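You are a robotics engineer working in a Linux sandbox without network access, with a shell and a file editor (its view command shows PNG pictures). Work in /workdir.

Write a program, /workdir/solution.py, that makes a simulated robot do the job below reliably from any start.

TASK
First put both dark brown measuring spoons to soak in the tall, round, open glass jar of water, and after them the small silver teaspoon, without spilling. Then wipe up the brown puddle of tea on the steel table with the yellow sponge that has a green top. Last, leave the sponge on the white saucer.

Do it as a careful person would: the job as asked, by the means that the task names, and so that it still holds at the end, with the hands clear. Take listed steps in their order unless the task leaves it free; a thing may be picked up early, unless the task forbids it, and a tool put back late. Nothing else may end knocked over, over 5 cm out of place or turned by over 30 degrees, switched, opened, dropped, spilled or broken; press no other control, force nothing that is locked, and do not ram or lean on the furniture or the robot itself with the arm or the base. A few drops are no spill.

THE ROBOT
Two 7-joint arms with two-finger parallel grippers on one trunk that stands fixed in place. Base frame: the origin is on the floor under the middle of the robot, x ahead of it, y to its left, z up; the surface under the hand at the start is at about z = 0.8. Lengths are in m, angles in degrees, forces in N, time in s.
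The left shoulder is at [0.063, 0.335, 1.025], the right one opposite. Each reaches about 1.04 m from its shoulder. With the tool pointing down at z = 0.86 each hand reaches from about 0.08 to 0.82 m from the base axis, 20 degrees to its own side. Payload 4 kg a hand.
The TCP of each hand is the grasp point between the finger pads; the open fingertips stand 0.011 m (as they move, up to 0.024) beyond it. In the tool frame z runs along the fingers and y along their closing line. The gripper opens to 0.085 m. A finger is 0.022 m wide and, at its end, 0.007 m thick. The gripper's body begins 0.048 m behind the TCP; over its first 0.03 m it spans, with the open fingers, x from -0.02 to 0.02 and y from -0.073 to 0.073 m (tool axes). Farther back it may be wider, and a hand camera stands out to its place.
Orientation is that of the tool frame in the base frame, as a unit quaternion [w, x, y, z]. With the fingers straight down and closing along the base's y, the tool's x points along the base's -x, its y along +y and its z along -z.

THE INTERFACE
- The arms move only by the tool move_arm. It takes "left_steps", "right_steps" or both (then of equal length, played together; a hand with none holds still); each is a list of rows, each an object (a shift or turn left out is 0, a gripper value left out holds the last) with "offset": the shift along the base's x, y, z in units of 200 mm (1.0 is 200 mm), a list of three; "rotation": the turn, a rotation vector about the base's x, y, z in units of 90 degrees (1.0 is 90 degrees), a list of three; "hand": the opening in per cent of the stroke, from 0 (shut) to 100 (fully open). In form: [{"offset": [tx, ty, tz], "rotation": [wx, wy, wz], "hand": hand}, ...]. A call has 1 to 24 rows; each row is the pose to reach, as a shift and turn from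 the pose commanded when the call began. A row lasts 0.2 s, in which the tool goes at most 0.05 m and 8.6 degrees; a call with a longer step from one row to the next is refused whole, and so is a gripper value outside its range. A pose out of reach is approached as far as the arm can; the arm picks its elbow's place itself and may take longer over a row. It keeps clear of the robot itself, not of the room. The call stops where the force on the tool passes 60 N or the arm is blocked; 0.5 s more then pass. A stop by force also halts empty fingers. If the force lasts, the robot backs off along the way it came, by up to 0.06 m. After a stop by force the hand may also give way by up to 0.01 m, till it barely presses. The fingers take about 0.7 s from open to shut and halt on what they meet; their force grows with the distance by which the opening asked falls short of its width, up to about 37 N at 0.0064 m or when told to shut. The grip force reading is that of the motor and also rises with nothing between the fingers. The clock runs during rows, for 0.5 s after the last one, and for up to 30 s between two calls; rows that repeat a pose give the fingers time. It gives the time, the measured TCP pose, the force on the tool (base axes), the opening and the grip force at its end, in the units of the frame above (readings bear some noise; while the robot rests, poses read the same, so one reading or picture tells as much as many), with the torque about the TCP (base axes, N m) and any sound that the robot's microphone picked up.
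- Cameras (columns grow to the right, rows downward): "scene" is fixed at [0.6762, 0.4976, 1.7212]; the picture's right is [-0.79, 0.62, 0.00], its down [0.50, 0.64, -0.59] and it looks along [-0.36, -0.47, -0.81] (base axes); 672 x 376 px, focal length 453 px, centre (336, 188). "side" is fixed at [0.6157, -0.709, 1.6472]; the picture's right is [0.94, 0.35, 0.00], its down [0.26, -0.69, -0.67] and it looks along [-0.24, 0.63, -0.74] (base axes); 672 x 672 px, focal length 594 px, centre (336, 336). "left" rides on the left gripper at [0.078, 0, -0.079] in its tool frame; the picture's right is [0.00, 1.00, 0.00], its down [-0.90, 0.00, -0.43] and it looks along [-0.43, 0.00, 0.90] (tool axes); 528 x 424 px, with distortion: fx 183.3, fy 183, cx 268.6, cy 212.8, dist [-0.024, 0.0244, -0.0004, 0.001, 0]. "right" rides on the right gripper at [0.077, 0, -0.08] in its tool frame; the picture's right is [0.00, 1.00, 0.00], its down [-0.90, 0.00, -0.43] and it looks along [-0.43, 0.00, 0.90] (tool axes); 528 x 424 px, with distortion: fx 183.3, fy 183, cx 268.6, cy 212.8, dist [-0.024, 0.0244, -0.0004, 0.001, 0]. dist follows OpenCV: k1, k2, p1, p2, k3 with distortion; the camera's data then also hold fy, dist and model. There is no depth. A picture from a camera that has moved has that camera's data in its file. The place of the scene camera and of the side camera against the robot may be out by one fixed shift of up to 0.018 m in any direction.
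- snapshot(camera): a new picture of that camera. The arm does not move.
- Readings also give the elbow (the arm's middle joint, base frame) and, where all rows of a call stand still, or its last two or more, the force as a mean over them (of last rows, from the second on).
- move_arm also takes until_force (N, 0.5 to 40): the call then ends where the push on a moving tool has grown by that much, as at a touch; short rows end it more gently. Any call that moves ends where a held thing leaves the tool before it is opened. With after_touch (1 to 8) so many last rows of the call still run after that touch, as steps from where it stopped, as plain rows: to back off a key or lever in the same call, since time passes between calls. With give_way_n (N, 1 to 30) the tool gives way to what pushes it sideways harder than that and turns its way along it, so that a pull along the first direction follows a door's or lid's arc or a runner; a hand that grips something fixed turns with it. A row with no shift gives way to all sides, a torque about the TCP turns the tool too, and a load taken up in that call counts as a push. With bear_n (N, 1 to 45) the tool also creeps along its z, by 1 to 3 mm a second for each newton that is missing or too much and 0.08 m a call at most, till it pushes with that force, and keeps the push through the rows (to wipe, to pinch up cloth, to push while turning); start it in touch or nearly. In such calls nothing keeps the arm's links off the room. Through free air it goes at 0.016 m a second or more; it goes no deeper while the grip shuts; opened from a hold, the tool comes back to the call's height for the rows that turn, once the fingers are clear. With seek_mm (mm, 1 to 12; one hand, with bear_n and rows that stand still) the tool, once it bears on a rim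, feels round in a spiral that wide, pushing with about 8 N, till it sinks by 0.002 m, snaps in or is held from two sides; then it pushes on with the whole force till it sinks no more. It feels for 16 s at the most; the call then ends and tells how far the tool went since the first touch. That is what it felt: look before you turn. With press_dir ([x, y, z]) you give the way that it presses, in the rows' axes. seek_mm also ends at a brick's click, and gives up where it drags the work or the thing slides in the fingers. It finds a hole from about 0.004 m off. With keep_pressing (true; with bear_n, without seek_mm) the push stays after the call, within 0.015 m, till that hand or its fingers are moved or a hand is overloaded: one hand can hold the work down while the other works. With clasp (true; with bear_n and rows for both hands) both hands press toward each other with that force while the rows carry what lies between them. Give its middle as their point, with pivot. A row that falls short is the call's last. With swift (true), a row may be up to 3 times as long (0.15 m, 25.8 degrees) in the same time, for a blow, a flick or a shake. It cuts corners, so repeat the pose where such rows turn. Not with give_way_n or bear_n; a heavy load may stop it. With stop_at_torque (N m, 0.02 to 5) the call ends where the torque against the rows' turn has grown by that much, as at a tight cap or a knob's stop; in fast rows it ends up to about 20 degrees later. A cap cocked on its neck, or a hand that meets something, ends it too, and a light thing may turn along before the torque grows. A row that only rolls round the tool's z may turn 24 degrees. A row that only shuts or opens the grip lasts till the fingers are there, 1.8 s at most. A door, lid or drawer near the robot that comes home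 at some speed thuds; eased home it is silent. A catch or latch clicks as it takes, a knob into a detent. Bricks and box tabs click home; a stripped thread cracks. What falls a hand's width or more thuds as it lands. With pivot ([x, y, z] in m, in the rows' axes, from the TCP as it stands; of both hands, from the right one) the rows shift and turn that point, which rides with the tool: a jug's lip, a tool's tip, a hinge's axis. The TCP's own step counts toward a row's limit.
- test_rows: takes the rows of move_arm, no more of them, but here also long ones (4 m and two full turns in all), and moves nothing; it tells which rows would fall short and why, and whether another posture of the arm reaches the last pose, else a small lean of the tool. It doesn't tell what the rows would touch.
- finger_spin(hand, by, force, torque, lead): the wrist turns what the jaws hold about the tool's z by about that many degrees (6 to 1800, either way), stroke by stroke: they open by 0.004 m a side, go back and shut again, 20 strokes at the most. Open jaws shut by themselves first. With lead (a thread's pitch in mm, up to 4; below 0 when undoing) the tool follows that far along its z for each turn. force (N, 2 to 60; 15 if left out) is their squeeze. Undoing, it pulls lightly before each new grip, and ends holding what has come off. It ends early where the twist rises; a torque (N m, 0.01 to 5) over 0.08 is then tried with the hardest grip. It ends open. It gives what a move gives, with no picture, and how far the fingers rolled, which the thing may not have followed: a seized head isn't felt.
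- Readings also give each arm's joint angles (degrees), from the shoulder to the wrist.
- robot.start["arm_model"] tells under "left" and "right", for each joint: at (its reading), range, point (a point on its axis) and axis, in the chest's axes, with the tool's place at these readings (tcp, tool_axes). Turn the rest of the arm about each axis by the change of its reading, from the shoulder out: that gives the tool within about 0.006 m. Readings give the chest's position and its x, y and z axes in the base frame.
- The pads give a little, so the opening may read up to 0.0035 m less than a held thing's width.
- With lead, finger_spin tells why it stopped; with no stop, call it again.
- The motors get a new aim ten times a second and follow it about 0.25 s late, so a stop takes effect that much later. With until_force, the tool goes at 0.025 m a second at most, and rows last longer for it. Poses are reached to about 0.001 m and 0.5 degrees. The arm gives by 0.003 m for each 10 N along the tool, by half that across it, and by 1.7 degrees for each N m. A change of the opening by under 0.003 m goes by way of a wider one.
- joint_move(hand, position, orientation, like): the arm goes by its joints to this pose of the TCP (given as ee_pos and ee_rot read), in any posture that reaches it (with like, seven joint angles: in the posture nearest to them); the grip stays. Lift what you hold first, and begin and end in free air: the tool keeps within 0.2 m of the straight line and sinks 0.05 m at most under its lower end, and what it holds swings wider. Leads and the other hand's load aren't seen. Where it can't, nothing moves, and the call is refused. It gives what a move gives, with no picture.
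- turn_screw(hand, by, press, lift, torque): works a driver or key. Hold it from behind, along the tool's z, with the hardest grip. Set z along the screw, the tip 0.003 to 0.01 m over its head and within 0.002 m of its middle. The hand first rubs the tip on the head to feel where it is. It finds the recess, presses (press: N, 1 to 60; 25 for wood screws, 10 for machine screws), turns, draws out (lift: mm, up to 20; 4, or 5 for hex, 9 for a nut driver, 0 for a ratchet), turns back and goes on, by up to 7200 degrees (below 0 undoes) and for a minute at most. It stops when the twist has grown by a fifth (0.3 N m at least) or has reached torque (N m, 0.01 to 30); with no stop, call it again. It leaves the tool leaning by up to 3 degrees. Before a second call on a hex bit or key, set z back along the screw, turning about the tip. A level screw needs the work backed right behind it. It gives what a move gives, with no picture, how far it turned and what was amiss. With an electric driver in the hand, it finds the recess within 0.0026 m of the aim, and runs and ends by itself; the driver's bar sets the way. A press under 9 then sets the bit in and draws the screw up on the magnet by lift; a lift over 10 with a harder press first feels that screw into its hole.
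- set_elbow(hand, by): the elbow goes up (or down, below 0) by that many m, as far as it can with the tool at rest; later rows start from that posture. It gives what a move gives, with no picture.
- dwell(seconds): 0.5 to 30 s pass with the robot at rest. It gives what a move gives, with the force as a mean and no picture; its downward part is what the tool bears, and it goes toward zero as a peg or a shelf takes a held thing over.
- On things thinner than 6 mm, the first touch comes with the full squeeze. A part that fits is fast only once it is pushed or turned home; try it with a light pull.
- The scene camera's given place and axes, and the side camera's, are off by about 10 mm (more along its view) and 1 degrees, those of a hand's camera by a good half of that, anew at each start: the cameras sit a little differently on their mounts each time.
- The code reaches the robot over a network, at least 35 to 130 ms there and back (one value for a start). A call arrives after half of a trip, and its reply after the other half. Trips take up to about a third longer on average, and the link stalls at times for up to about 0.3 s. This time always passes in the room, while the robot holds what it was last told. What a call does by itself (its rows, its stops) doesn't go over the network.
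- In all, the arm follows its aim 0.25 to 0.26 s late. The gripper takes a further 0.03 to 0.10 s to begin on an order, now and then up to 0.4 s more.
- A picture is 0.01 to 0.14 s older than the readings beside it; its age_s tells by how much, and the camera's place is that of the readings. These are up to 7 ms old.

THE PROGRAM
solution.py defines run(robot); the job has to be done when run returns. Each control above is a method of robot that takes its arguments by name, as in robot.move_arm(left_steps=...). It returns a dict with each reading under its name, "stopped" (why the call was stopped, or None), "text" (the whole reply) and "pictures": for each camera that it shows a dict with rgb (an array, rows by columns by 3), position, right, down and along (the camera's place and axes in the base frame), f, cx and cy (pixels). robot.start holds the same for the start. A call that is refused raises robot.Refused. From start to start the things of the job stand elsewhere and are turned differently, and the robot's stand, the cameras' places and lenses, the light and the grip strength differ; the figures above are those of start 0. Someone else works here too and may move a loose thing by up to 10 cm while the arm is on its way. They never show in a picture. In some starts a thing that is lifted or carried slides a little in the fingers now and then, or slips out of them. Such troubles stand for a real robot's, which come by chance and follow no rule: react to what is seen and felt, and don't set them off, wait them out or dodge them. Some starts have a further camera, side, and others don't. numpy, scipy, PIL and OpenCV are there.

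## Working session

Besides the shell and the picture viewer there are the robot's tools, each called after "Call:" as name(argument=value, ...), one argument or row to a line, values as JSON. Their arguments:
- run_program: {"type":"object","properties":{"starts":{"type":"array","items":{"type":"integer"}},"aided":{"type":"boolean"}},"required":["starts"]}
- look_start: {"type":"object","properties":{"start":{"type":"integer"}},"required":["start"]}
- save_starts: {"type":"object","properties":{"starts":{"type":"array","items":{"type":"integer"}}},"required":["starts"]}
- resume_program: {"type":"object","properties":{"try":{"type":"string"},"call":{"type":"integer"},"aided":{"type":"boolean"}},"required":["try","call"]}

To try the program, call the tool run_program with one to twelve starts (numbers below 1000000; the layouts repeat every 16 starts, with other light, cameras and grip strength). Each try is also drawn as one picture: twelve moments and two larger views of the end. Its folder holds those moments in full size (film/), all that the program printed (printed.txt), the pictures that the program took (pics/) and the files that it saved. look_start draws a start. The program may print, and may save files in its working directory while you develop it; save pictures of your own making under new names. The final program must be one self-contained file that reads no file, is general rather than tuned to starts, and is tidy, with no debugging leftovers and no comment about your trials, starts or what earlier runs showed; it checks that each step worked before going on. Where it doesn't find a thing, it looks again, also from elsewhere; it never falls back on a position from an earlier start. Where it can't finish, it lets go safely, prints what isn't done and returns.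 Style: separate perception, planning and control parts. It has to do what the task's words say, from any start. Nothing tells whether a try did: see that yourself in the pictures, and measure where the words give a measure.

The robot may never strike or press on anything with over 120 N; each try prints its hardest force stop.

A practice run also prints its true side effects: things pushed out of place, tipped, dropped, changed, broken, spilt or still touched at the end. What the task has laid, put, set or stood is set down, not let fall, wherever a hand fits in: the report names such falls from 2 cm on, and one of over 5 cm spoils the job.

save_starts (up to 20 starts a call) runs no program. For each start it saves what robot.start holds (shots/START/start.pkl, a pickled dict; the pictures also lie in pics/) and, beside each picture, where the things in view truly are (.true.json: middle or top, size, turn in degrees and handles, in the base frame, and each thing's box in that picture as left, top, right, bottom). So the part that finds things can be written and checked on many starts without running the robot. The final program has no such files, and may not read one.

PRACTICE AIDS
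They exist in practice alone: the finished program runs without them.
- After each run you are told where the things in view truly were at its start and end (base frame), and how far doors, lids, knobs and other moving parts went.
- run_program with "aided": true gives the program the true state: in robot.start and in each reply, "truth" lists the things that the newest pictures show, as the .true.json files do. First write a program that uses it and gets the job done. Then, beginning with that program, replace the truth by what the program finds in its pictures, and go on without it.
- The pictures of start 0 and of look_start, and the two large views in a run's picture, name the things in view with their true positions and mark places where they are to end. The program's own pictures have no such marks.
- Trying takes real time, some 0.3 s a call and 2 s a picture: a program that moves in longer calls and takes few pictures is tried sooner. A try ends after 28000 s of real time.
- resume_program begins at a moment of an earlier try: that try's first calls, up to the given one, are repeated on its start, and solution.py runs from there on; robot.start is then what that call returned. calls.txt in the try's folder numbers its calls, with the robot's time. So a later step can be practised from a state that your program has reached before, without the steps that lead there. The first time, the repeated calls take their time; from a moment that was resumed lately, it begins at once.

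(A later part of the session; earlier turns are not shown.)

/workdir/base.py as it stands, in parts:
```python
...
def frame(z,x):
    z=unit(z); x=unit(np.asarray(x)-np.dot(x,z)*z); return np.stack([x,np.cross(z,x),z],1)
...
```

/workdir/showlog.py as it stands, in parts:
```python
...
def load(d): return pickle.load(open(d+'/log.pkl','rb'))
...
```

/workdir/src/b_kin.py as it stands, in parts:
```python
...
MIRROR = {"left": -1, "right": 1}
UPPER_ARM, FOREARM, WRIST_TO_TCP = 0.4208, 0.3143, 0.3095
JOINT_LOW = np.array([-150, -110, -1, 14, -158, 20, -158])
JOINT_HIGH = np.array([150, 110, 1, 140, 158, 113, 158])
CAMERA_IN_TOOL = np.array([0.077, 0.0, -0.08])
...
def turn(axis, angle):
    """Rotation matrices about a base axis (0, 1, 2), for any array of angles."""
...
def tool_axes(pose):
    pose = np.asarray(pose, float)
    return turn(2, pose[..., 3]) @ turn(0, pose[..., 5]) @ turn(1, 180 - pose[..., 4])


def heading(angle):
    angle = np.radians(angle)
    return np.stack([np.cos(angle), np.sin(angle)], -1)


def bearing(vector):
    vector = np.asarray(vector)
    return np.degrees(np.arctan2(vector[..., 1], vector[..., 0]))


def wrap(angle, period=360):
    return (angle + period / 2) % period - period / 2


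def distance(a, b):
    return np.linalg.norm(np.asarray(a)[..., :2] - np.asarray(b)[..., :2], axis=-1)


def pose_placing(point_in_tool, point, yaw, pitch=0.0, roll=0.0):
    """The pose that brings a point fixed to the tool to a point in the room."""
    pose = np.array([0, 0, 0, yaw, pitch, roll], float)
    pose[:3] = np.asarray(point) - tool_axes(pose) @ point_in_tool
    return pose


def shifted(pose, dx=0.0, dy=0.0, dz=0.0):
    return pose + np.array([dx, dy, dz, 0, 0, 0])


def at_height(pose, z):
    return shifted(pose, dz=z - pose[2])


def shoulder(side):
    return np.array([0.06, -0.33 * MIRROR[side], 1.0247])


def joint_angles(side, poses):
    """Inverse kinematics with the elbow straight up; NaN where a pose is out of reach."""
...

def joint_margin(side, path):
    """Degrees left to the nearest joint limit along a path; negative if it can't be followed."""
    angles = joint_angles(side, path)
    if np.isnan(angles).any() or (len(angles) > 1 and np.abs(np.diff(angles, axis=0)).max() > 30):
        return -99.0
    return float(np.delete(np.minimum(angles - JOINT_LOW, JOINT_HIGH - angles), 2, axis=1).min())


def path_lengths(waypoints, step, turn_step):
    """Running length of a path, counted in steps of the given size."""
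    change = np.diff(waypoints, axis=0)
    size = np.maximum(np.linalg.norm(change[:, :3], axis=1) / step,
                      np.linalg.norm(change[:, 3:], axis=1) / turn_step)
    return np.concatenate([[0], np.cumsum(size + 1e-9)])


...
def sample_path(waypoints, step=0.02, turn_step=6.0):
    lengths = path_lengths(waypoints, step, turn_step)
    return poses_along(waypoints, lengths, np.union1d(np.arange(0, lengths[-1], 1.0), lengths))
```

View /workdir/v/a.png

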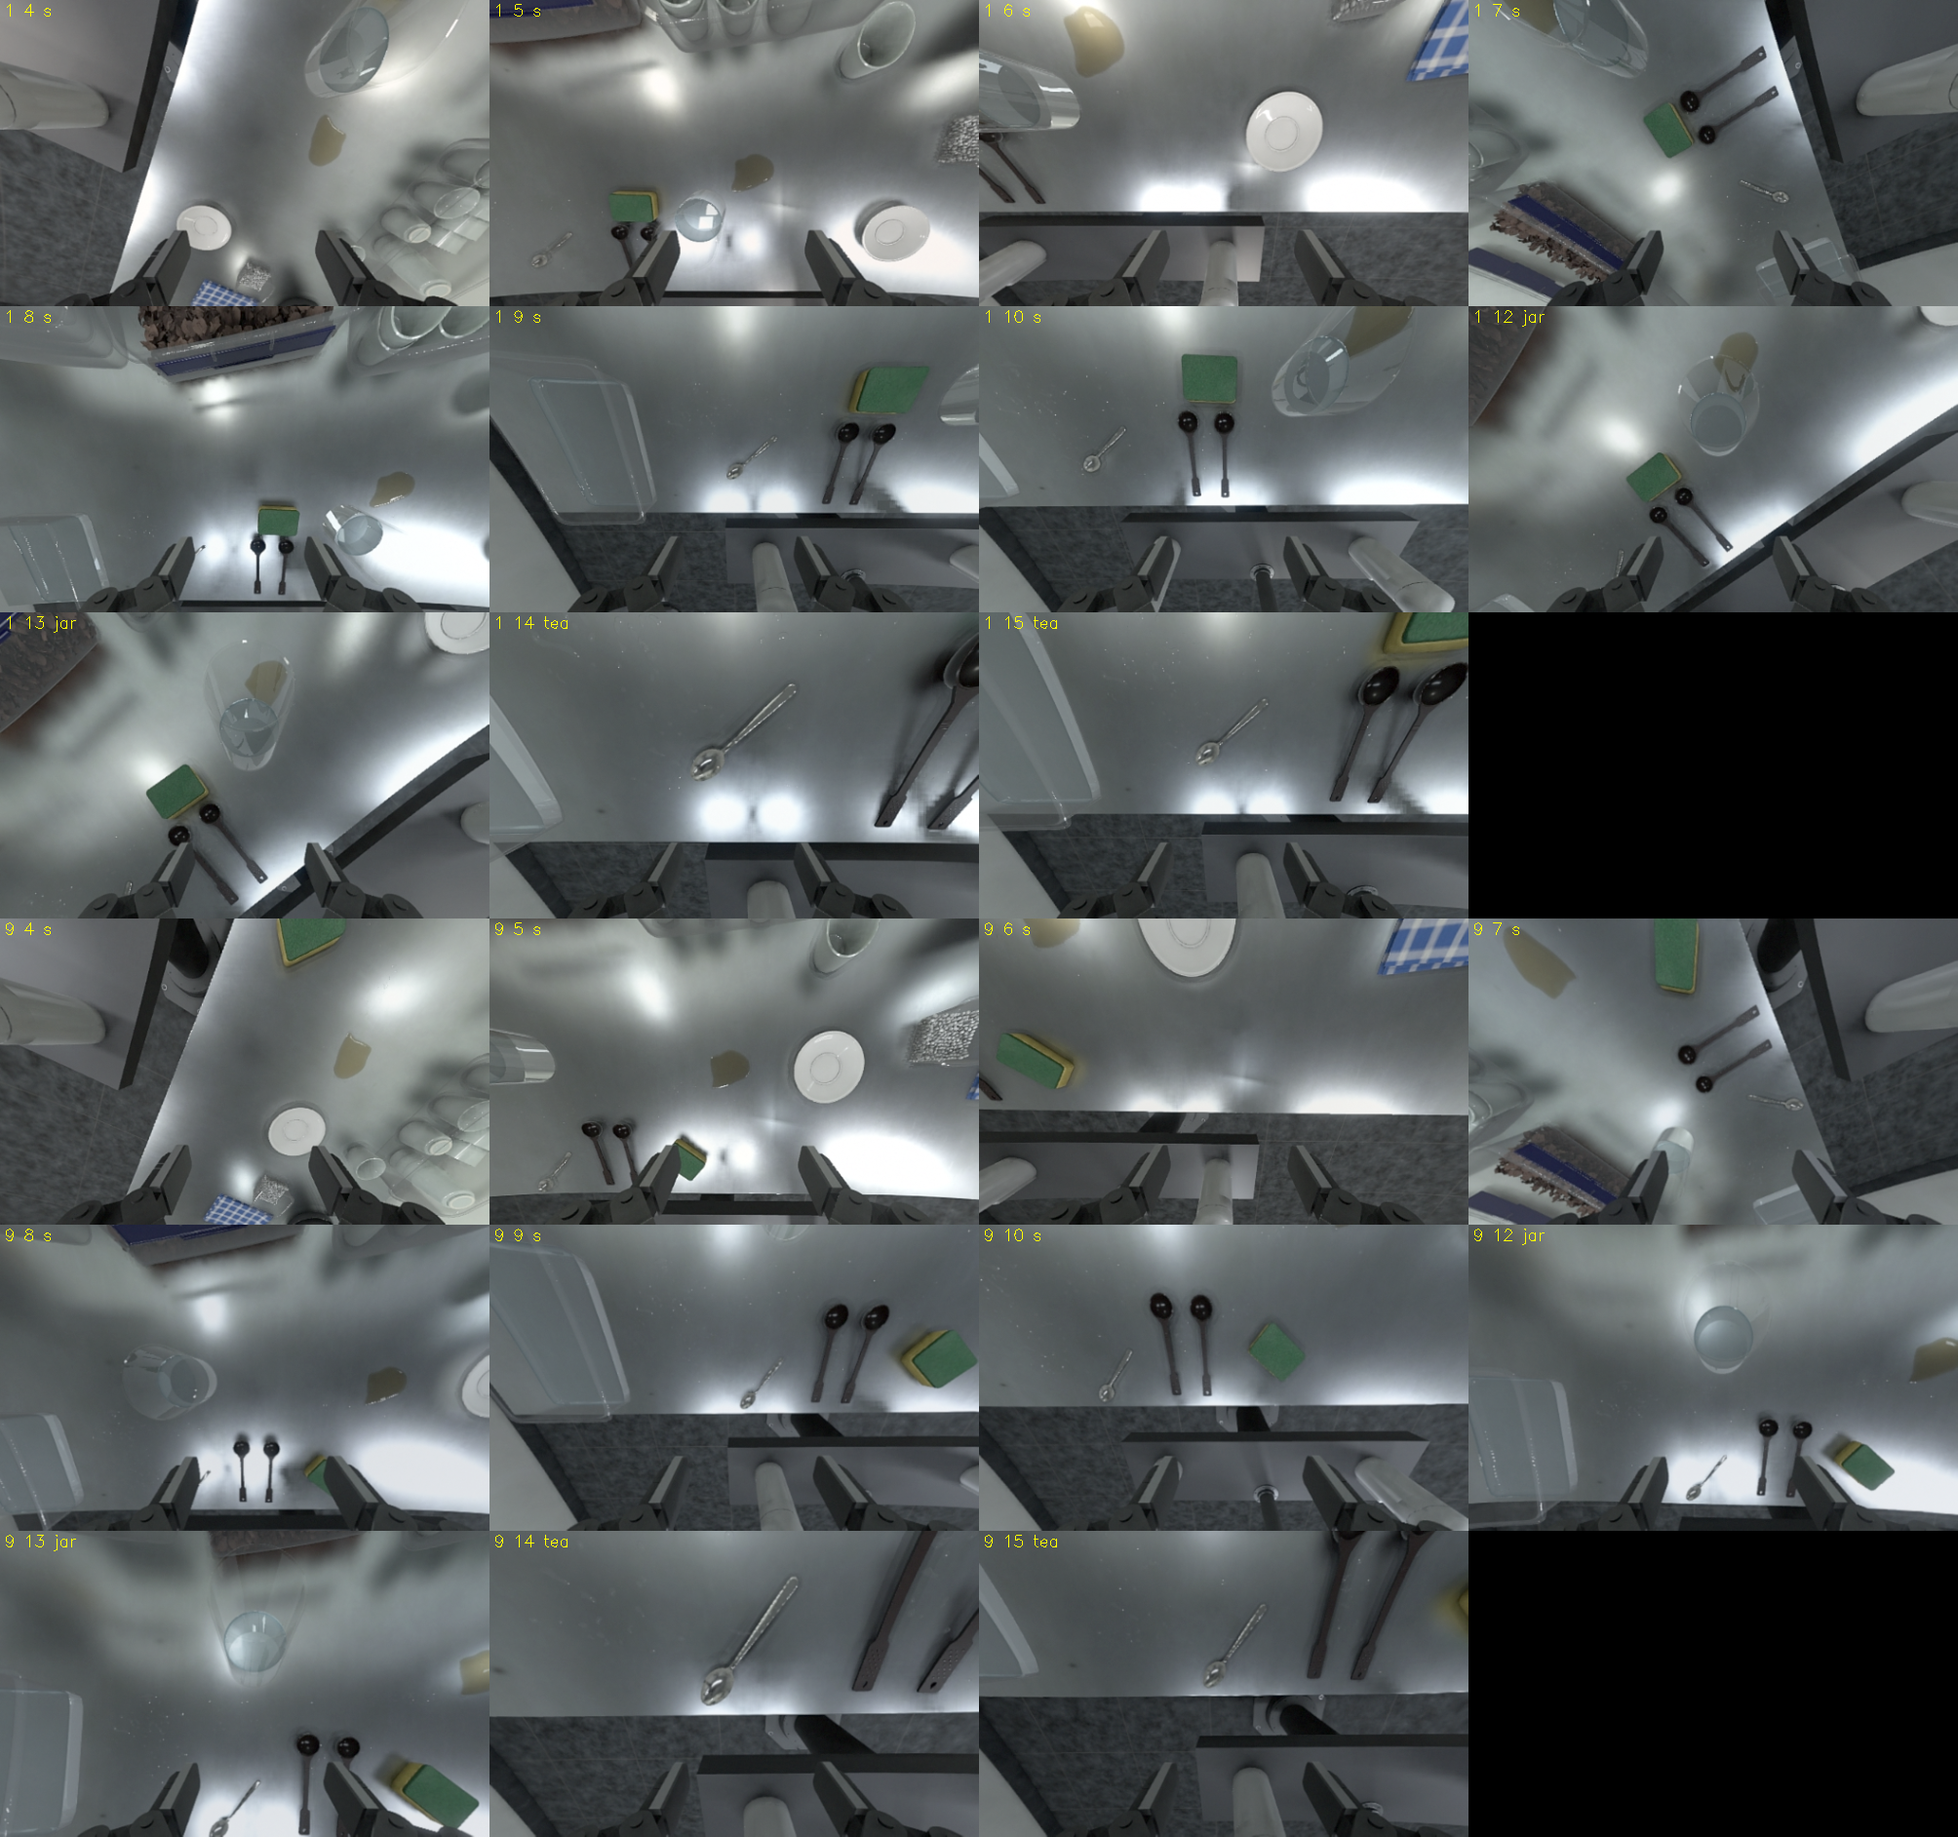

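```bash
cd /workdir
cat > src/a_head.py <<'EOF'
"""Soak three spoons in the jar, wipe up the tea, leave the sponge on the saucer.

Parts: the things, geometry and kinematics, perception, planning, control, the job.
Lengths are in metres and angles in degrees, all in the robot's base frame.
"""
import itertools
from dataclasses import dataclass, field, replace

import cv2
import numpy as np
from scipy import ndimage, optimize
from scipy.spatial import ConvexHull
from scipy.spatial.transform import Rotation

# ======================================================================================
# The things
# ======================================================================================

TABLE_Z = 0.80
JAR_RADIUS, JAR_INNER_RADIUS = 0.05, 0.0465
JAR_FLOOR_Z, JAR_RIM_Z = TABLE_Z + 0.004, TABLE_Z + 0.164
SPONGE_LENGTH, SPONGE_WIDTH, SPONGE_HEIGHT = 0.09, 0.06, 0.032
SAUCER_RADIUS, SAUCER_HEIGHT = 0.075, 0.02


@dataclass(frozen=True)
class SpoonKind:
    name: str
    length: float
    handle_width: float
    bowl_length: float
    bowl_width: float
    bowl_height: float


MEASURING_SPOON = SpoonKind("measuring spoon", 0.19, 0.022, 0.039, 0.039, 0.0195)
TEASPOON = SpoonKind("teaspoon", 0.14, 0.009, 0.04, 0.029, 0.007)


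@dataclass
class Spoon:
    """A spoon on the table: the end of its handle and the direction of its bowl."""
    kind: SpoonKind
    end: np.ndarray
    angle: float

    def point(self, along, height=0.0):
        return np.array([*(self.end + along * heading(self.angle)), TABLE_Z + height])

    @property
    def middle(self):
        return self.point(self.kind.length / 2)[:2]

    @property
    def bowl(self):
        return self.point(self.kind.length - self.kind.bowl_length / 2, self.kind.bowl_height)


@dataclass
class Sponge:
    middle: np.ndarray
    angle: float

EOF
cat > src/d_plan.py <<'EOF'

# ======================================================================================
# Planning
# ======================================================================================

CLUTTER_HEIGHT, BACK_CLUTTER_HEIGHT = 0.105, 0.28
HANDLES_TOP_Z = TABLE_Z + 0.2


def fingertip_z(opening):
    """How far the fingertips stand beyond the TCP."""
    return float(np.interp(opening, [0, 0.02, 0.03, 0.05, 0.07, 0.085], [0.024, 0.0237, 0.0232, 0.021, 0.0165, 0.011]))


def outline(x_low, x_high, y_half, z, spacing=0.012):
    """Points round a rectangular cross-section of the hand."""
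    xs = np.linspace(x_low, x_high, 2 + int((x_high - x_low) / spacing))
    ys = np.linspace(-y_half, y_half, 2 + int(2 * y_half / spacing))
    return [(x, y, z) for x in xs for y in ys if x in (x_low, x_high) or abs(y) == y_half]


def hand_points(opening):
    """Points on the skin of the hand and the wrist, in the tool frame."""
    tip, half = fingertip_z(opening), opening / 2
    points = []
    for back in np.linspace(0, 0.0375, 7):
        points += outline(-0.011, 0.011, half + 0.0075, tip - back, 0.03)
    for back, depth, width in ((0.042, 0.0135, half + 0.02), (0.046, 0.0135, half + 0.028), (0.051, 0.0135, half + 0.031),
                               (0.056, 0.019, half + 0.035), (0.066, 0.019, 0.044 + 0.4 * opening),
                               (0.077, 0.019, 0.054 + 0.3 * opening), (0.088, 0.02, 0.063 + 0.2 * opening)):
        points += outline(-depth, depth, width, tip - back)
    points += outline(-0.02, 0.02, 0.07, -0.075) + outline(-0.038, 0.038, 0.04, -0.075, 0.02)
    for z in (-0.087, -0.105, -0.125):
        points += outline(-0.057, 0.102, 0.025, z, 0.02) + outline(-0.03, 0.03, 0.045, z, 0.02)
    for z in (-0.14, -0.175):
        points += outline(-0.04, 0.083, 0.05, z, 0.025)
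    for z in np.arange(-0.2, -0.37, -0.04):
        points += [(*(0.047 * heading(angle)), z) for angle in range(0, 360, 45)]
    return np.array(points)


def placed(poses, points):
    """Points fixed to the tool, at each of the poses."""
    poses = np.atleast_2d(poses)
    return points @ np.swapaxes(tool_axes(poses), 1, 2) + poses[:, None, :3]


def segment_distance(points, a, b):
    along = np.clip((points - a) @ (b - a) / max((b - a) @ (b - a), 1e-12), 0, 1)
    return np.linalg.norm(points - a - along[..., None] * (b - a), axis=-1)


def block_distance(sideways, above):
    """Distance from an upright block, given those from its side and from its top."""
    return np.hypot(np.maximum(sideways, 0), np.maximum(above, 0)) + np.minimum(np.maximum(sideways, above), 0)


def jar_wall_distance(points, jar):
    middle, half = (JAR_RADIUS + JAR_INNER_RADIUS) / 2, (JAR_RADIUS - JAR_INNER_RADIUS) / 2
    return block_distance(np.abs(distance(points, jar) - middle) - half, points[..., 2] - JAR_RIM_Z)


@dataclass
class Scene:
    """What has been found on the table."""
    jar: np.ndarray = None
    spoons: list = field(default_factory=list)
    sponge: Sponge = None
    saucer: np.ndarray = None
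    puddle: np.ndarray = None
    soaking: int = 0
    open_ground: list = field(default_factory=list)

    def blocks(self):
        """Each thing with its outline as a rounded segment, and the height of its top."""
        if self.jar is not None:
            yield self.jar, self.jar, self.jar, JAR_RADIUS + 0.005 * self.soaking, HANDLES_TOP_Z if self.soaking else JAR_RIM_Z
        if self.saucer is not None:
            yield self.saucer, self.saucer, self.saucer, SAUCER_RADIUS, TABLE_Z + SAUCER_HEIGHT
        if self.sponge is not None:
            half = 0.025 * heading(self.sponge.angle)
            yield self.sponge, self.sponge.middle - half, self.sponge.middle + half, 0.035, TABLE_Z + SPONGE_HEIGHT
        for spoon in self.spoons:
            top = spoon.bowl[2] + 0.004
            yield spoon, spoon.end, spoon.bowl[:2], spoon.kind.handle_width / 2, top
            yield spoon, spoon.bowl[:2], spoon.bowl[:2], spoon.kind.bowl_width / 2, top

    def note_open_ground(self):
        """The table between the things of the job is free; beyond them anything may stand."""
        ring = heading(np.arange(0, 360, 30))
        for _, a, b, radius, _ in self.blocks():
            self.open_ground += [*(a + (radius + 0.03) * ring), *(b + (radius + 0.03) * ring)]
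        if self.puddle is not None and len(self.puddle):
            self.open_ground += list(self.puddle.mean(0) + 0.1 * ring)


class Space:
    """The room that one hand may move in."""

    def __init__(self, scene, side, other_arm, handled=None):
        self.scene, self.side, self.other_arm = scene, side, other_arm
        self.blocks = [block[1:] for block in scene.blocks() if block[0] is not handled]
        self.blocks += [(np.zeros(2), np.zeros(2), 0.04, 2.0)]
        self.blocks += [(shoulder(s)[:2], shoulder(s)[:2], 0.06, 1.1) for s in MIRROR]
        ground = np.array(scene.open_ground + [np.array([x, y]) for x in (-0.3, 0.2) for y in (-0.45, 0.45)])
        self.ground_edges, self.back_x = ConvexHull(ground).equations, ground[:, 0].max()

    def gap_to_things(self, points):
        gaps = [block_distance(segment_distance(points[..., :2], a, b) - radius, points[..., 2] - top).min()
                for a, b, radius, top in self.blocks]
        gaps += [segment_distance(points, a, b).min() - 0.1 for a, b in itertools.pairwise(self.other_arm)]
        return min(gaps)

    def gap_to_clutter(self, points):
        inside = -(points[..., :2] @ self.ground_edges[:, :2].T + self.ground_edges[:, 2]).max(-1)
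        height = points[..., 2] - TABLE_Z
        return min(block_distance(inside, height - CLUTTER_HEIGHT).min(),
                   block_distance(self.back_x + 0.05 - points[..., 0], height - BACK_CLUTTER_HEIGHT).min())

    def gap(self, poses, body):
        points = placed(poses, body)
        return min(self.gap_to_things(points), self.gap_to_clutter(points), points[..., 2].min() - TABLE_Z)

    def route(self, start, goal, body, wanted_gap=0.02):
        """Waypoints from start to goal that keep clear and within the joints' ranges, or None."""
        if joint_margin(self.side, goal) < 0:
            return None
        least_margin = min(0.0, joint_margin(self.side, start) - 2)
        least_gap = min(wanted_gap, self.gap(start, body) - 0.002, self.gap(goal, body) - 0.002)
        for waypoints in route_shapes(start, goal):
            path = sample_path([start, *waypoints])
            if joint_margin(self.side, path) >= least_margin and self.gap(path, body) >= least_gap:
                return waypoints
        return None


def route_shapes(start, goal):
    """Ways from one pose to another, the plainest and lowest first."""
    yield [goal]
    lowest = max(start[2], goal[2])
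    for height in (lowest, *[z for z in TABLE_Z + np.array([0.12, 0.2, 0.26, 0.32, 0.4]) if z > lowest + 0.02]):
        up, over = at_height(start, height), at_height(goal, height)
        yield [up, over, goal]
        for shift, yaw, tilt in ((0.5, 1, 0), (0.5, 0, 1), (1, 1, 0), (0, 0, 1), (0, 1, 0), (1, 0, 1)):
            yield [up, up + (over - up) * [shift, shift, shift, yaw, tilt, tilt], over, goal]
        upright = [[*pose[:4], 0, 0] for pose in (up, over)]
        yield [up, *np.array(upright), over, goal]


def yaw_turns(side, yaw):
    """The unwrapped values of a yaw that this arm's wrist may take."""
    first = yaw % 360 - 360 * (side == "right")
    return [value for value in (first - 360, first, first + 360) if -90 < -MIRROR[side] * value < 450]


def look_pose(space, start, point, ranges, tilts, body):
    """A pose whose camera has the point in the clear part of its picture, and the way there."""
    options = []
    for reach, pitch, yaw in itertools.product(ranges, tilts, range(0, 360, 15)):
        for turned in yaw_turns(space.side, yaw):
            pose = pose_placing(CAMERA_IN_TOOL + [0, 0, reach], point, turned, pitch)
            margin = joint_margin(space.side, pose)
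            if margin > 3:
                cost = abs(turned - start[3]) / 90 + ranges.index(reach) * 2 + tilts.index(pitch) + max(15 - margin, 0) / 5
                options.append((cost, pose))
    for _, pose in sorted(options, key=lambda option: option[0]):
        if space.gap(pose, body) > 0.025 and (way := space.route(start, pose, body)):
            return way
    return None


@dataclass
class Hold:
    """A spoon in the fingers: the end of its handle and the middle of its bowl, in the tool frame."""
    kind: SpoonKind
    end: np.ndarray
    bowl: np.ndarray

    @property
    def angle(self):
        """From the fingers' direction toward the camera's side."""
        x, _, z = self.bowl - self.end
        return np.degrees(np.arctan2(x, z))

    def points(self):
        along = (self.bowl - self.end) / np.linalg.norm(self.bowl - self.end)
        rim = [self.bowl + c * along * self.kind.bowl_length / 2 + [0, s * self.kind.bowl_width / 2, 0]
               for c, s in heading(np.arange(0, 360, 45))]
        return np.vstack([np.linspace(self.end, self.bowl, 8), rim])


@dataclass
class Grasp:
    """The pose with the fingertips just on the table, and the fingers' opening on the way down."""
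    pose: np.ndarray
    opening: float

    def above(self, height):
        return shifted(self.pose, dz=height)

    def hold(self, spoon):
        axes = tool_axes(self.pose)
        end, bowl = ((point - self.pose[:3]) @ axes for point in (spoon.point(0, 0.0015), spoon.bowl))
        return Hold(spoon.kind, end * [1, 0, 1], bowl * [1, 0, 1])


def spoon_grasp(spoon, along, yaw, pitch=0.0, roll=0.0):
    """Fingers on both edges of the handle; a tilted hand stands on the corners of its pads."""
    opening = spoon.kind.handle_width + 0.016
    corner = np.array([0.011 * np.sign(pitch), 0, fingertip_z(opening)])
    lift = abs(np.sin(np.radians(roll))) * (opening / 2 + 0.0075)
    return Grasp(pose_placing(corner, spoon.point(along, lift), yaw, pitch, roll), opening)


def rate_grasp(space, grasp):
    """Higher is better; None if the hand can't get down there."""
    descent = np.array([grasp.above(height) for height in (0.06, 0.03, 0.0)])
    margin = joint_margin(space.side, descent)
    if margin < -2:
        return None
    points = placed(descent, hand_points(grasp.opening))
    to_things, to_clutter = space.gap_to_things(points), space.gap_to_clutter(points)
    if to_things < 0.005:
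        return None
    return min(margin, 10) / 10 + min(to_things, 0.02) / 0.01 + min(to_clutter, 0) / 0.015


def best_grasp(space, options):
    """The best of (grasp, penalty) pairs, or None."""
    rated = [(rating - penalty, grasp) for grasp, penalty in options if (rating := rate_grasp(space, grasp)) is not None]
    return max(rated, key=lambda entry: entry[0])[1] if rated else None


def soaking_grasp(space, spoon):
    """A grasp with which the spoon can be lowered into the jar, bowl first."""
    if spoon.kind is MEASURING_SPOON:
        return best_grasp(space, [(spoon_grasp(spoon, 0.013, yaw), penalty)
                                  for flip, penalty in ((180, 0), (0, 3))
                                  for yaw in yaw_turns(space.side, spoon.angle + flip)])
    options = [(spoon_grasp(spoon, 0.032, yaw, pitch), (pitch + 52) / 10)
               for pitch in (-52, -46) for yaw in yaw_turns(space.side, spoon.angle + 180)]
    return best_grasp(space, [(grasp, penalty) for grasp, penalty in options
                              if space.gap_to_clutter(placed(grasp.pose, hand_points(grasp.opening))) > 0])


def shifting_grasp(space, spoon):
    """An upright grasp near the spoon's middle, to lay it somewhere better."""
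    return best_grasp(space, [(spoon_grasp(spoon, share * spoon.kind.length, yaw, 0, roll), abs(roll) / 20 + extra)
                              for share, extra in ((0.47, 0), (0.58, 0.5)) for roll in (0, -12, 12)
                              for flip in (180, 0) for yaw in yaw_turns(space.side, spoon.angle + flip)])


def better_place(space, spoon, grasp):
    """The pose at which to lay the held spoon down so that it can be grasped for soaking."""
    ground = np.array(space.scene.open_ground)
    front = min(block[1][0] for block in space.scene.blocks())
    options = []
    for x, y, angle in itertools.product(np.arange(front + 0.1, space.back_x - 0.1, 0.04),
                                         np.arange(ground[:, 1].min(), ground[:, 1].max(), 0.05), range(0, 360, 20)):
        moved = Spoon(spoon.kind, np.array([x, y]) - spoon.kind.length / 2 * heading(angle), angle)
        for yaw in yaw_turns(space.side, grasp.pose[3] + angle - spoon.angle):
            offset = (turn(2, angle - spoon.angle) @ (grasp.pose[:3] - spoon.point(0)))
            pose = np.array([*(moved.point(0) + offset), yaw, *grasp.pose[4:]])
            options.append((distance(moved.middle, spoon.middle) + abs(yaw - grasp.pose[3]) / 1000, pose, moved))
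    body = hand_points(grasp.opening)
    puddle = space.scene.puddle
    for _, pose, moved in sorted(options, key=lambda option: option[0]):
        spoon_points = np.linspace(moved.point(0), moved.point(spoon.kind.length), 6)
        if (joint_margin(space.side, pose) < 8 or space.gap_to_things(spoon_points) < 0.05
                or space.gap_to_clutter(spoon_points) < 0.04
                or (puddle is not None and len(puddle) and distance(spoon_points[:, None], puddle).min() < 0.05)):
            continue
        next_grasp = soaking_grasp(space, moved)
        if (next_grasp and rate_grasp(space, next_grasp) > 2.9 and space.gap_to_things(placed(pose, body)) > 0.02
                and joint_margin(space.side, next_grasp.pose) > 12):
            return pose, moved
    return None


@dataclass
class Dip:
    """Poses of lowering a spoon into the jar: over the mouth, bowl inside, and at the release."""
    over: np.ndarray
    inside: np.ndarray
    release: np.ndarray


def dip_poses(hold, jar, yaw, lean, bowl_at, sideways_lean, opening):
    """Lowers the spoon as far as the hand fits.

    bowl_at is (ahead, aside) of the jar's middle; the handle leans ahead, away from the hand.
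    """
    facing = np.sign(hold.angle)
    pitch, ahead = hold.angle - facing * lean, facing * heading(yaw)
    spot = jar + bowl_at[0] * ahead + bowl_at[1] * heading(yaw + 90)
    on_floor = pose_placing(hold.bowl, [*spot, JAR_FLOOR_Z + hold.kind.bowl_length / 2], yaw, pitch, sideways_lean)
    lifts = np.arange(0, 0.12, 0.001)
    poses = on_floor + lifts[:, None] * np.eye(6)[2]
    too_near = jar_wall_distance(placed(poses, hand_points(opening)), jar).min(1) < 0.0055
    release = poses[min(np.flatnonzero(too_near).max(initial=-1) + 1, len(poses) - 1)]
    mouth = jar + 0.4 * (spot - jar) - 0.006 * ahead
    over, inside = (pose_placing(hold.bowl, [*mouth, z], yaw, pitch, sideways_lean)
                    for z in (HANDLES_TOP_Z + 0.04, max(JAR_RIM_Z - 0.05, placed(release, hold.bowl[None])[0, 0, 2] + 0.05)))
    return Dip(over, inside, release)


def plan_dip(hold, jar, yaw, place_in_jar):
    """The measuring spoons stand side by side at the far wall; the teaspoon goes in before them."""
    opening = hold.kind.handle_width + 0.008
    if hold.kind is MEASURING_SPOON:
        aside = 1 if place_in_jar % 2 else -1
        return dip_poses(hold, jar, yaw, 9, (0.007, 0.0195 * aside), 3 * aside, opening)
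    dips = [dip_poses(hold, jar, yaw, lean, (ahead, 0), 0, opening)
            for lean in (10, 14, 18) for ahead in (-0.024, -0.02, -0.016)]
    return min(dips, key=lambda dip: placed(dip.release, hold.bowl[None])[0, 0, 2])


def dip_direction(space, hold):
    """The yaw for lowering a measuring spoon, with the hand coming from the arm's own side."""
    body = hand_points(hold.kind.handle_width)
    rated = []
    for yaw in range(-80, 440, 5):
        dip = plan_dip(hold, space.scene.jar, yaw, 0)
        path = np.array([dip.over, dip.inside, dip.release])
        margin = joint_margin(space.side, path)
        if margin > 0 and space.gap(path, body) > -0.01:
            from_own_side = wrap(yaw + 180 * (hold.angle < 0) - bearing(space.scene.jar - shoulder(space.side)[:2])) < 0
            rated.append((min(margin, 25) + 15 * from_own_side + 500 * min(space.gap(path, body) - 0.01, 0), yaw))
    return max(rated)[1] if rated else None

EOF
cat > lay.py <<'EOF'
import json,pickle,numpy as np
def layout(s,M):
    T={}
    for c in('scene','side','left','right'):
        for t in json.load(open(f'shots/{s}/pics/000_{c}.true.json'))['things']: T[(t['name'],tuple(t['centre']))]=t
    return from_truth(T.values(),M)
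def from_truth(T,M):
    sc=M.Scene()
    for t in T:
        c=np.array(t['centre'][:2])
        if t['name']=='measuring spoon': sc.spoons.append(M.Spoon(M.MEASURING_SPOON,c-0.094*M.heading(t['yaw']),t['yaw']))
        if t['name']=='teaspoon': sc.spoons.append(M.Spoon(M.TEASPOON,c-0.07*M.heading(t['yaw']),t['yaw']))
        if 'jar' in t['name']: sc.jar=c
        if t['name']=='saucer': sc.saucer=c
        if t['name']=='sponge':
            k=np.array(t['corners'])[:,:2]; e=max([k[1]-k[0],k[2]-k[1]],key=np.linalg.norm); sc.sponge=M.Sponge(c,float(M.bearing(e)))
    return sc
EOF
cat src/a_head.py src/b_kin.py src/d_plan.py src/e_ctl.py > dev.py
cat > t2.py <<'EOF'
import dev as M,time
from dev import *
from lay import layout
np.set_printoptions(precision=3,suppress=True,linewidth=200)
other=np.array([shoulder('right'),[0.1,-0.4,1.4],[0.35,-0.45,1.45],[0.35,-0.45,1.15]])
for s in range(16):
    t0=time.time()
    sc=layout(s,M); sc.puddle=np.array([[0.63,-0.13]]); sc.note_open_ground()
    ms=[x for x in sc.spoons if x.kind is MEASURING_SPOON]; tea=[x for x in sc.spoons if x.kind is TEASPOON][0]
    out=f'{s}'
    for k,m in enumerate(ms):
        sp=Space(sc,'left',other,m); g=soaking_grasp(sp,m)
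        if g is None: out+=' NOGRASP'; continue
        h=g.hold(m); sc.spoons=[x for x in sc.spoons if x is not m]; sp=Space(sc,'left',other,sc.jar)
        yaw=dip_direction(sp,h); d=plan_dip(h,sc.jar,yaw,k)
        r=Space(sc,'left',other).route(g.above(0.05),d.over,np.vstack([hand_points(0.022),h.points()]))
        out+=f' | g{g.pose[3]:.0f} m{joint_margin("left",g.pose):.0f} yaw {yaw} m{joint_margin("left",np.array([d.over,d.release])):.0f} z{d.release[2]:.3f} bowl{placed(d.release,h.bowl[None])[0,0,2]:.3f} r{None if r is None else (len(r),round(max(w[2] for w in r),2))}'
        sc.soaking+=1
    sp=Space(sc,'left',other,tea); g=soaking_grasp(sp,tea)
    if g is None:
        g=shifting_grasp(sp,tea); out+=f' | shift {g.pose[3:]}'
        b=better_place(sp,tea,g)
        if b is None: print(out,'NOPLACE');continue
        tea=b[1]; out+=f' to {tea.middle} {tea.angle} yaw {b[0][3]:.0f}'; g=soaking_grasp(sp,tea)
    h=g.hold(tea); d=plan_dip(h,sc.jar,yaw,2)
    print(out,'| tilt',g.pose[3:5],f'a{h.angle:.0f} rel',d.release[4].round(),f'bowl{placed(d.release,h.bowl[None])[0,0,2]:.3f} m{joint_margin("left",np.array([d.over,d.release])):.0f}',round(time.time()-t0,1))
print(joint_angles('left',plan_dip(h,sc.jar,yaw,2).release),len(hand_points(0.02)))
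EOF
python3 t2.py
```

```text
0 | g180 m3 yaw 315 m-99 z0.989 bowl0.832 r(4, np.float64(1.2)) | g180 m7 yaw 315 m30 z0.989 bowl0.832 r(4, np.float64(1.2)) | shift [242.   0. -12.] to [0.508 0.172] 80 yaw 260 | tilt [260. -52.] a41 rel 23.0 bowl0.854 m-99 6.6
1 | g180 m3 yaw 275 m-99 z0.989 bowl0.832 r(1, np.float64(1.2)) | g180 m7 yaw 275 m-99 z0.989 bowl0.832 r(4, np.float64(1.2)) | shift [-51.   0.   0.] to [ 0.461 -0.169] 340 yaw 160 | tilt [160. -46.] a47 rel 29.0 bowl0.859 m29 7.1
2 | g180 m7 yaw 330 m-99 z0.989 bowl0.832 r(1, np.float64(1.2)) | g180 m10 yaw 330 m32 z0.989 bowl0.832 rNone | shift [91.  0.  0.] to [0.544 0.264] 260 yaw 80 | tilt [ 80. -46.] a47 rel 29.0 bowl0.859 m18 5.6
3 | g180 m10 yaw 320 m-99 z0.989 bowl0.832 r(1, np.float64(1.2)) | g180 m13 yaw 320 m29 z0.989 bowl0.832 rNone | shift [72.  0.  0.] to [0.544 0.317] 80 yaw 260 | tilt [260. -52.] a41 rel 23.0 bowl0.854 m-99 5.2
4 | g180 m10 yaw 295 m-99 z0.989 bowl0.832 r(4, np.float64(1.2)) | g180 m12 yaw 295 m-99 z0.989 bowl0.832 r(4, np.float64(1.2)) | shift [167.   0. -12.] to [ 0.455 -0.057] 20 yaw 200 | tilt [200. -52.] a41 rel 23.0 bowl0.854 m-99 5.8
5 | g180 m10 yaw 305 m-99 z0.989 bowl0.832 r(4, np.float64(1.2)) | g180 m14 yaw 305 m-99 z0.989 bowl0.832 r(4, np.float64(1.2)) | shift [ 8.  0. 12.] to [ 0.546 -0.07 ] 240 yaw 60 | tilt [ 60. -46.] a47 rel 29.0 bowl0.859 m27 4.9
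6 | g180 m3 yaw 310 m-99 z0.989 bowl0.832 r(1, np.float64(1.2)) | g180 m7 yaw 310 m-99 z0.989 bowl0.832 r(4, np.float64(1.2)) | shift [144.   0.   0.] to [0.505 0.101] 60 yaw 240 | tilt [240. -52.] a41 rel 23.0 bowl0.854 m31 9.0
7 | g180 m14 yaw 320 m30 z0.989 bowl0.832 r(1, np.float64(1.2)) | g180 m17 yaw 320 m32 z0.989 bowl0.832 rNone | tilt [-46. -52.] a41 rel 23.0 bowl0.854 m-99 3.1
8 | g180 m7 yaw 335 m27 z0.989 bowl0.832 r(1, np.float64(1.2)) | g180 m10 yaw 335 m29 z0.989 bowl0.832 rNone | shift [215.   0.   0.] to [0.524 0.235] 60 yaw 240 | tilt [240. -46.] a47 rel 29.0 bowl0.859 m15 5.3
9 | g180 m6 yaw -40 m-99 z0.989 bowl0.832 rNone | g180 m8 yaw -40 m-99 z0.989 bowl0.832 rNone | shift [-39.   0.   0.] to [0.552 0.202] 100 yaw -80 | tilt [280. -46.] a47 rel 29.0 bowl0.859 m27 5.7
10 | g180 m7 yaw 290 m-99 z0.989 bowl0.832 r(1, np.float64(1.2)) | g180 m10 yaw 290 m-99 z0.989 bowl0.832 r(4, np.float64(1.2)) | tilt [-84. -52.] a41 rel 23.0 bowl0.854 m31 3.0
11 | g180 m10 yaw 300 m28 z0.989 bowl0.832 r(4, np.float64(1.2)) | g180 m14 yaw 300 m30 z0.989 bowl0.832 rNone | shift [189.   0.   0.] to [0.511 0.059] 40 yaw 220 | tilt [220. -52.] a41 rel 23.0 bowl0.854 m-99 4.1
12 | g180 m7 yaw 300 m-99 z0.989 bowl0.832 r(1, np.float64(1.2)) | g180 m10 yaw 300 m30 z0.989 bowl0.832 r(4, np.float64(1.2)) | shift [176.   0. -12.] to [0.519 0.364] 280 yaw 280 | tilt [100. -46.] a47 rel 29.0 bowl0.859 m22 3.0
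13 | g180 m14 yaw 325 m-99 z0.989 bowl0.832 r(1, np.float64(1.2)) | g180 m17 yaw 325 m29 z0.989 bowl0.832 rNone | shift [203.   0. -12.] to [0.561 0.329] 80 yaw 260 | tilt [260. -52.] a41 rel 23.0 bowl0.854 m-99 3.4
14 | g180 m7 yaw 310 m29 z0.989 bowl0.832 r(1, np.float64(1.2)) | g180 m10 yaw 310 m31 z0.989 bowl0.832 rNone | shift [177.   0. -12.] to [0.553 0.297] 80 yaw 260 | tilt [260. -52.] a41 rel 23.0 bowl0.854 m-99 4.9
15 | g180 m7 yaw 305 m27 z0.989 bowl0.832 r(1, np.float64(1.2)) | g180 m10 yaw 305 m29 z0.989 bowl0.832 rNone | shift [209.   0. -12.] to [0.496 0.119] 220 yaw 220 | tilt [ 40. -46.] a47 rel 29.0 bowl0.859 m-99 4.3
[[  20.138   47.735    0.      56.772  -20.025   53.099 -136.211]] 462
```

```bash
cd /workdir
python3 - <<'EOF'
s=open('src/d_plan.py').read()
a=s.index('def route_shapes'); b=s.index('def yaw_turns')
s=s[:a]+'''def route_shapes(start, goal):
    """Ways from one pose to another, the plainest and lowest first."""
    yield [goal]
    for height in TABLE_Z + np.array([0.08, 0.14, 0.21, 0.27, 0.33, 0.4]):
        if height < min(start[2], goal[2]) - 0.06:
            continue
        up, over = at_height(start, max(height, start[2])), at_height(goal, max(height, goal[2]))
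        yield [up, over, goal]
        for shift, yaw, tilt in ((0.5, 1, 0), (0.5, 0, 1), (0.5, 0.5, 0), (0.5, 0.5, 1), (1, 1, 0), (0, 0, 1), (0, 1, 0), (1, 0, 1)):
            yield [up, up + (over - up) * [shift, shift, tilt, yaw, tilt, tilt], over, goal]
        yield [up, *np.array([[*pose[:2], height, pose[3], 0, 0] for pose in (up, over)]), over, goal]


'''+s[b:]
a=s.index('def look_pose'); b=s.index('@dataclass\nclass Hold')
s=s[:a]+'''def arm_line(side, pose):
    """Shoulder, elbow, wrist and TCP."""
    swing, lift = joint_angles(side, pose)[0, :2]
    elbow = shoulder(side) + turn(2, MIRROR[side] * swing) @ turn(1, lift) @ [0, 0, UPPER_ARM]
    return np.array([shoulder(side), elbow, pose[:3] - WRIST_TO_TCP * tool_axes(pose)[:, 2], pose[:3]])


def way_to_look(space, start, body, targets, spots, liked_yaw=None):
    """The way to a pose with the camera at one of the spots (best first) and the targets in clear view."""
    yaws, pitches = np.meshgrid(-MIRROR[space.side] * np.arange(-30, 391, 15), [0, -12, 12, -25, 25, -38, 38, 50])
    poses = np.zeros((yaws.size, 6))
    poses[:, 3], poses[:, 4] = yaws.ravel(), pitches.ravel()
    axes = tool_axes(poses)
    turning = np.abs(poses[:, 3] - (start[3] if liked_yaw is None else liked_yaw)) / 90 + np.abs(poses[:, 4]) / 30
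    options = []
    for rank, spot in enumerate(spots):
        x, y, z = np.moveaxis((np.asarray(targets) - spot) @ axes, -1, 0)
        in_view = ((x < 0.36 * z) & (x > -0.55 * z) & (np.abs(y) < 0.9 * z)).all(1)
        poses[:, :3] = spot - axes @ CAMERA_IN_TOOL
        margins = joint_margins(space.side, poses)
        costs = rank / 2 + turning + np.maximum(15 - margins, 0) / 8
        options += [(costs[i], poses[i].copy()) for i in np.flatnonzero(in_view & (margins > 2))]
    options.sort(key=lambda option: option[0])
    free = (pose for _, pose in options if space.gap(pose, body) > 0.025)
    return next(filter(None, (space.route(start, pose, body) for pose in itertools.islice(free, 12))), None)


'''+s[b:]
s=s.replace("""            path = sample_path([start, *waypoints])
            if joint_margin(self.side, path) >= least_margin and self.gap(path, body) >= least_gap:
                return waypoints
""","""            path = sample_path([start, *waypoints])
            if (joint_margin(self.side, path) >= least_margin and self.gap(path[::4], body) >= least_gap
                    and self.gap(path, body) >= least_gap):
                return waypoints
""")
s=s.replace("""        if joint_margin(self.side, goal) < 0:
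            return None
        least_margin = min(0.0, joint_margin(self.side, start) - 2)
""","""        if joint_margin(self.side, goal) < -2:
            return None
        least_margin = min(0.0, joint_margin(self.side, start) - 2, joint_margin(self.side, goal) - 2)
""")
s=s.replace("""        path = np.array([dip.over, dip.inside, dip.release])
        margin = joint_margin(space.side, path)
        if margin > 0 and space.gap(path, body) > -0.01:""","""        margin = joint_margin(space.side, sample_path([dip.over, dip.inside, dip.release]))
        if margin > 0 and (gap := space.gap(dip.release, body)) > -0.01:""").replace("500 * min(space.gap(path, body) - 0.01, 0)","500 * min(gap - 0.01, 0)")
s=s.replace("""    for yaw in range(-80, 440, 5):
        dip = plan_dip(hold, space.scene.jar, yaw, 0)
""","""    dip_at_zero = plan_dip(hold, np.zeros(2), 0, 0)
    for yaw in range(-80, 440, 5):
        dip = dip_at_zero.turned(yaw, space.scene.jar)
""")
s=s.replace("""    release: np.ndarray

""","""    release: np.ndarray

    def turned(self, yaw, jar):
        \"\"\"The same dip, turned about the origin and then shifted to the jar.\"\"\"
        return Dip(*(np.array([*(turn(2, yaw) @ pose[:3] + [*jar, 0]), pose[3] + yaw, *pose[4:]])
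                     for pose in (self.over, self.inside, self.release)))

""")
open('src/d_plan.py','w').write(s)
s=open('src/b_kin.py').read()
a=s.index('def joint_margin'); b=s.index('def path_lengths')
s=s[:a]+'''def joint_margins(side, poses):
    """Degrees left to the nearest joint limit at each pose; far below zero where the arm can't get there."""
    poses = np.atleast_2d(poses)
    angles = joint_angles(side, poses)
    margins = np.delete(np.minimum(angles - JOINT_LOW, JOINT_HIGH - angles), 2, axis=1).min(1)
    same_turn = np.abs(poses[:, 3] - rough_yaw(side, angles[:, 0], angles[:, 6])) < 180
    return np.where(same_turn, margins, -99.0)


def rough_yaw(side, first_joint, last_joint):
    """Tells which whole turn an unwrapped yaw is in."""
    return MIRROR[side] * (first_joint + last_joint - 180)


def joint_margin(side, path):
    """The least margin along a finely sampled path."""
    jumps = np.abs(np.diff(joint_angles(side, path), axis=0))
    return -99.0 if (jumps > 30).any() else float(joint_margins(side, path).min())


'''+s[b:]
open('src/b_kin.py','w').write(s)
s=open('t2.py').read().replace("np.array([d.over,d.release])","sample_path([d.over,d.inside,d.release])").replace("round(max(w[2] for w in r),2)","round(float(max(w[2] for w in r)),2)")
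s+='''
P=hand_points(0.017);g=jar_wall_distance(placed(d.release,P),sc.jar)[0];print(P[np.argsort(g)[:4]],np.sort(g)[:4],d.release-[*sc.jar,0,0,0,0],h)
'''
open('t2.py','w').write(s)
EOF
cat src/a_head.py src/b_kin.py src/d_plan.py src/e_ctl.py > dev.py; python3 t2.py
```

```text
0 | g180 m3 yaw 315 m26 z0.989 bowl0.832 r(3, 1.2) | g180 m7 yaw 315 m28 z0.989 bowl0.832 r(4, 1.2) | shift [242.   0. -12.] to [0.508 0.172] 80 yaw 260 | tilt [260. -52.] a41 rel 23.0 bowl0.854 m16 2.7
1 | g180 m3 yaw 275 m26 z0.989 bowl0.832 r(1, 1.2) | g180 m7 yaw 275 m28 z0.989 bowl0.832 r(4, 1.2) | shift [309.   0.   0.] to [ 0.501 -0.169] 20 yaw 200 | tilt [200. -46.] a47 rel 29.0 bowl0.859 m29 2.6
2 | g180 m7 yaw 330 m29 z0.989 bowl0.832 r(1, 1.2) | g180 m10 yaw 330 m30 z0.989 bowl0.832 r(4, 1.2) | shift [91.  0.  0.] to [0.544 0.264] 260 yaw 80 | tilt [ 80. -46.] a47 rel 29.0 bowl0.859 m18 2.1
3 | g180 m10 yaw 320 m26 z0.989 bowl0.832 r(1, 1.2) | g180 m13 yaw 320 m27 z0.989 bowl0.832 r(4, 1.2) | shift [72.  0.  0.] to [0.544 0.317] 80 yaw 260 | tilt [260. -52.] a41 rel 23.0 bowl0.854 m16 1.9
4 | g180 m10 yaw 295 m25 z0.989 bowl0.832 r(3, 1.2) | g180 m12 yaw 295 m27 z0.989 bowl0.832 r(4, 1.2) | shift [167.   0. -12.] to [ 0.455 -0.057] 20 yaw 200 | tilt [200. -52.] a41 rel 23.0 bowl0.854 m24 2.4
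5 | g180 m10 yaw 305 m16 z0.989 bowl0.832 r(4, 1.2) | g180 m14 yaw 305 m18 z0.989 bowl0.832 r(4, 1.2) | shift [ 8.  0. 12.] to [ 0.546 -0.07 ] 240 yaw 60 | tilt [ 60. -46.] a47 rel 29.0 bowl0.859 m27 2.7
6 | g180 m3 yaw 310 m25 z0.989 bowl0.832 r(1, 1.2) | g180 m7 yaw 310 m27 z0.989 bowl0.832 r(4, 1.2) | shift [144.   0.   0.] to [0.505 0.101] 60 yaw 240 | tilt [240. -52.] a41 rel 23.0 bowl0.854 m31 6.3
7 | g180 m14 yaw 320 m30 z0.989 bowl0.832 r(1, 1.2) | g180 m17 yaw 320 m32 z0.989 bowl0.832 rNone | tilt [314. -52.] a41 rel 23.0 bowl0.854 m-99 0.6
8 | g180 m7 yaw 335 m27 z0.989 bowl0.832 r(1, 1.2) | g180 m10 yaw 335 m29 z0.989 bowl0.832 r(4, 1.2) | shift [215.   0.   0.] to [0.524 0.235] 60 yaw 240 | tilt [240. -46.] a47 rel 29.0 bowl0.859 m15 2.5
9 | g180 m6 yaw 320 m26 z0.989 bowl0.832 r(3, 1.2) | g180 m8 yaw 320 m28 z0.989 bowl0.832 r(4, 1.2) | shift [321.   0.   0.] to [0.552 0.202] 100 yaw 280 | tilt [280. -46.] a47 rel 29.0 bowl0.859 m27 2.0
10 | g180 m7 yaw 290 m26 z0.989 bowl0.832 r(1, 1.2) | g180 m10 yaw 290 m28 z0.989 bowl0.832 r(4, 1.2) | tilt [276. -52.] a41 rel 23.0 bowl0.854 m31 0.9
11 | g180 m10 yaw 300 m28 z0.989 bowl0.832 r(3, 1.2) | g180 m14 yaw 300 m30 z0.989 bowl0.832 rNone | shift [189.   0.   0.] to [0.511 0.059] 40 yaw 220 | tilt [220. -52.] a41 rel 23.0 bowl0.854 m-8 2.2
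12 | g180 m7 yaw 300 m27 z0.989 bowl0.832 r(1, 1.2) | g180 m10 yaw 300 m28 z0.989 bowl0.832 r(4, 1.2) | shift [176.   0. -12.] to [0.519 0.364] 280 yaw 280 | tilt [100. -46.] a47 rel 29.0 bowl0.859 m22 1.4
13 | g180 m14 yaw 325 m27 z0.989 bowl0.832 r(1, 1.2) | g180 m17 yaw 325 m29 z0.989 bowl0.832 rNone | shift [203.   0. -12.] to [0.561 0.329] 80 yaw 260 | tilt [260. -52.] a41 rel 23.0 bowl0.854 m11 2.3
14 | g180 m7 yaw 310 m29 z0.989 bowl0.832 r(1, 1.2) | g180 m10 yaw 310 m31 z0.989 bowl0.832 rNone | shift [177.   0. -12.] to [0.553 0.297] 80 yaw 260 | tilt [260. -52.] a41 rel 23.0 bowl0.854 m-2 2.9
15 | g180 m7 yaw 305 m27 z0.989 bowl0.832 r(1, 1.2) | g180 m10 yaw 305 m29 z0.989 bowl0.832 rNone | shift [209.   0. -12.] to [0.496 0.119] 220 yaw 220 | tilt [ 40. -46.] a47 rel 29.0 bowl0.859 m1 2.7
[[  20.138   47.735    0.      56.772  -20.025   53.099 -136.211]] 462
[[ 0.013 -0.037 -0.022]
 [ 0.013  0.037 -0.022]
 [ 0.013 -0.029 -0.018]
 [ 0.013  0.029 -0.018]] [0.006 0.006 0.008 0.008] [ -0.004   0.006   0.957 305.     28.624   0.   ] Hold(kind=SpoonKind(name='teaspoon', length=0.14, handle_width=0.009, bowl_length=0.04, bowl_width=0.029, bowl_height=0.007), end=array([-0.032, -0.   , -0.001]), bowl=array([ 0.055, -0.   ,  0.082]))
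```

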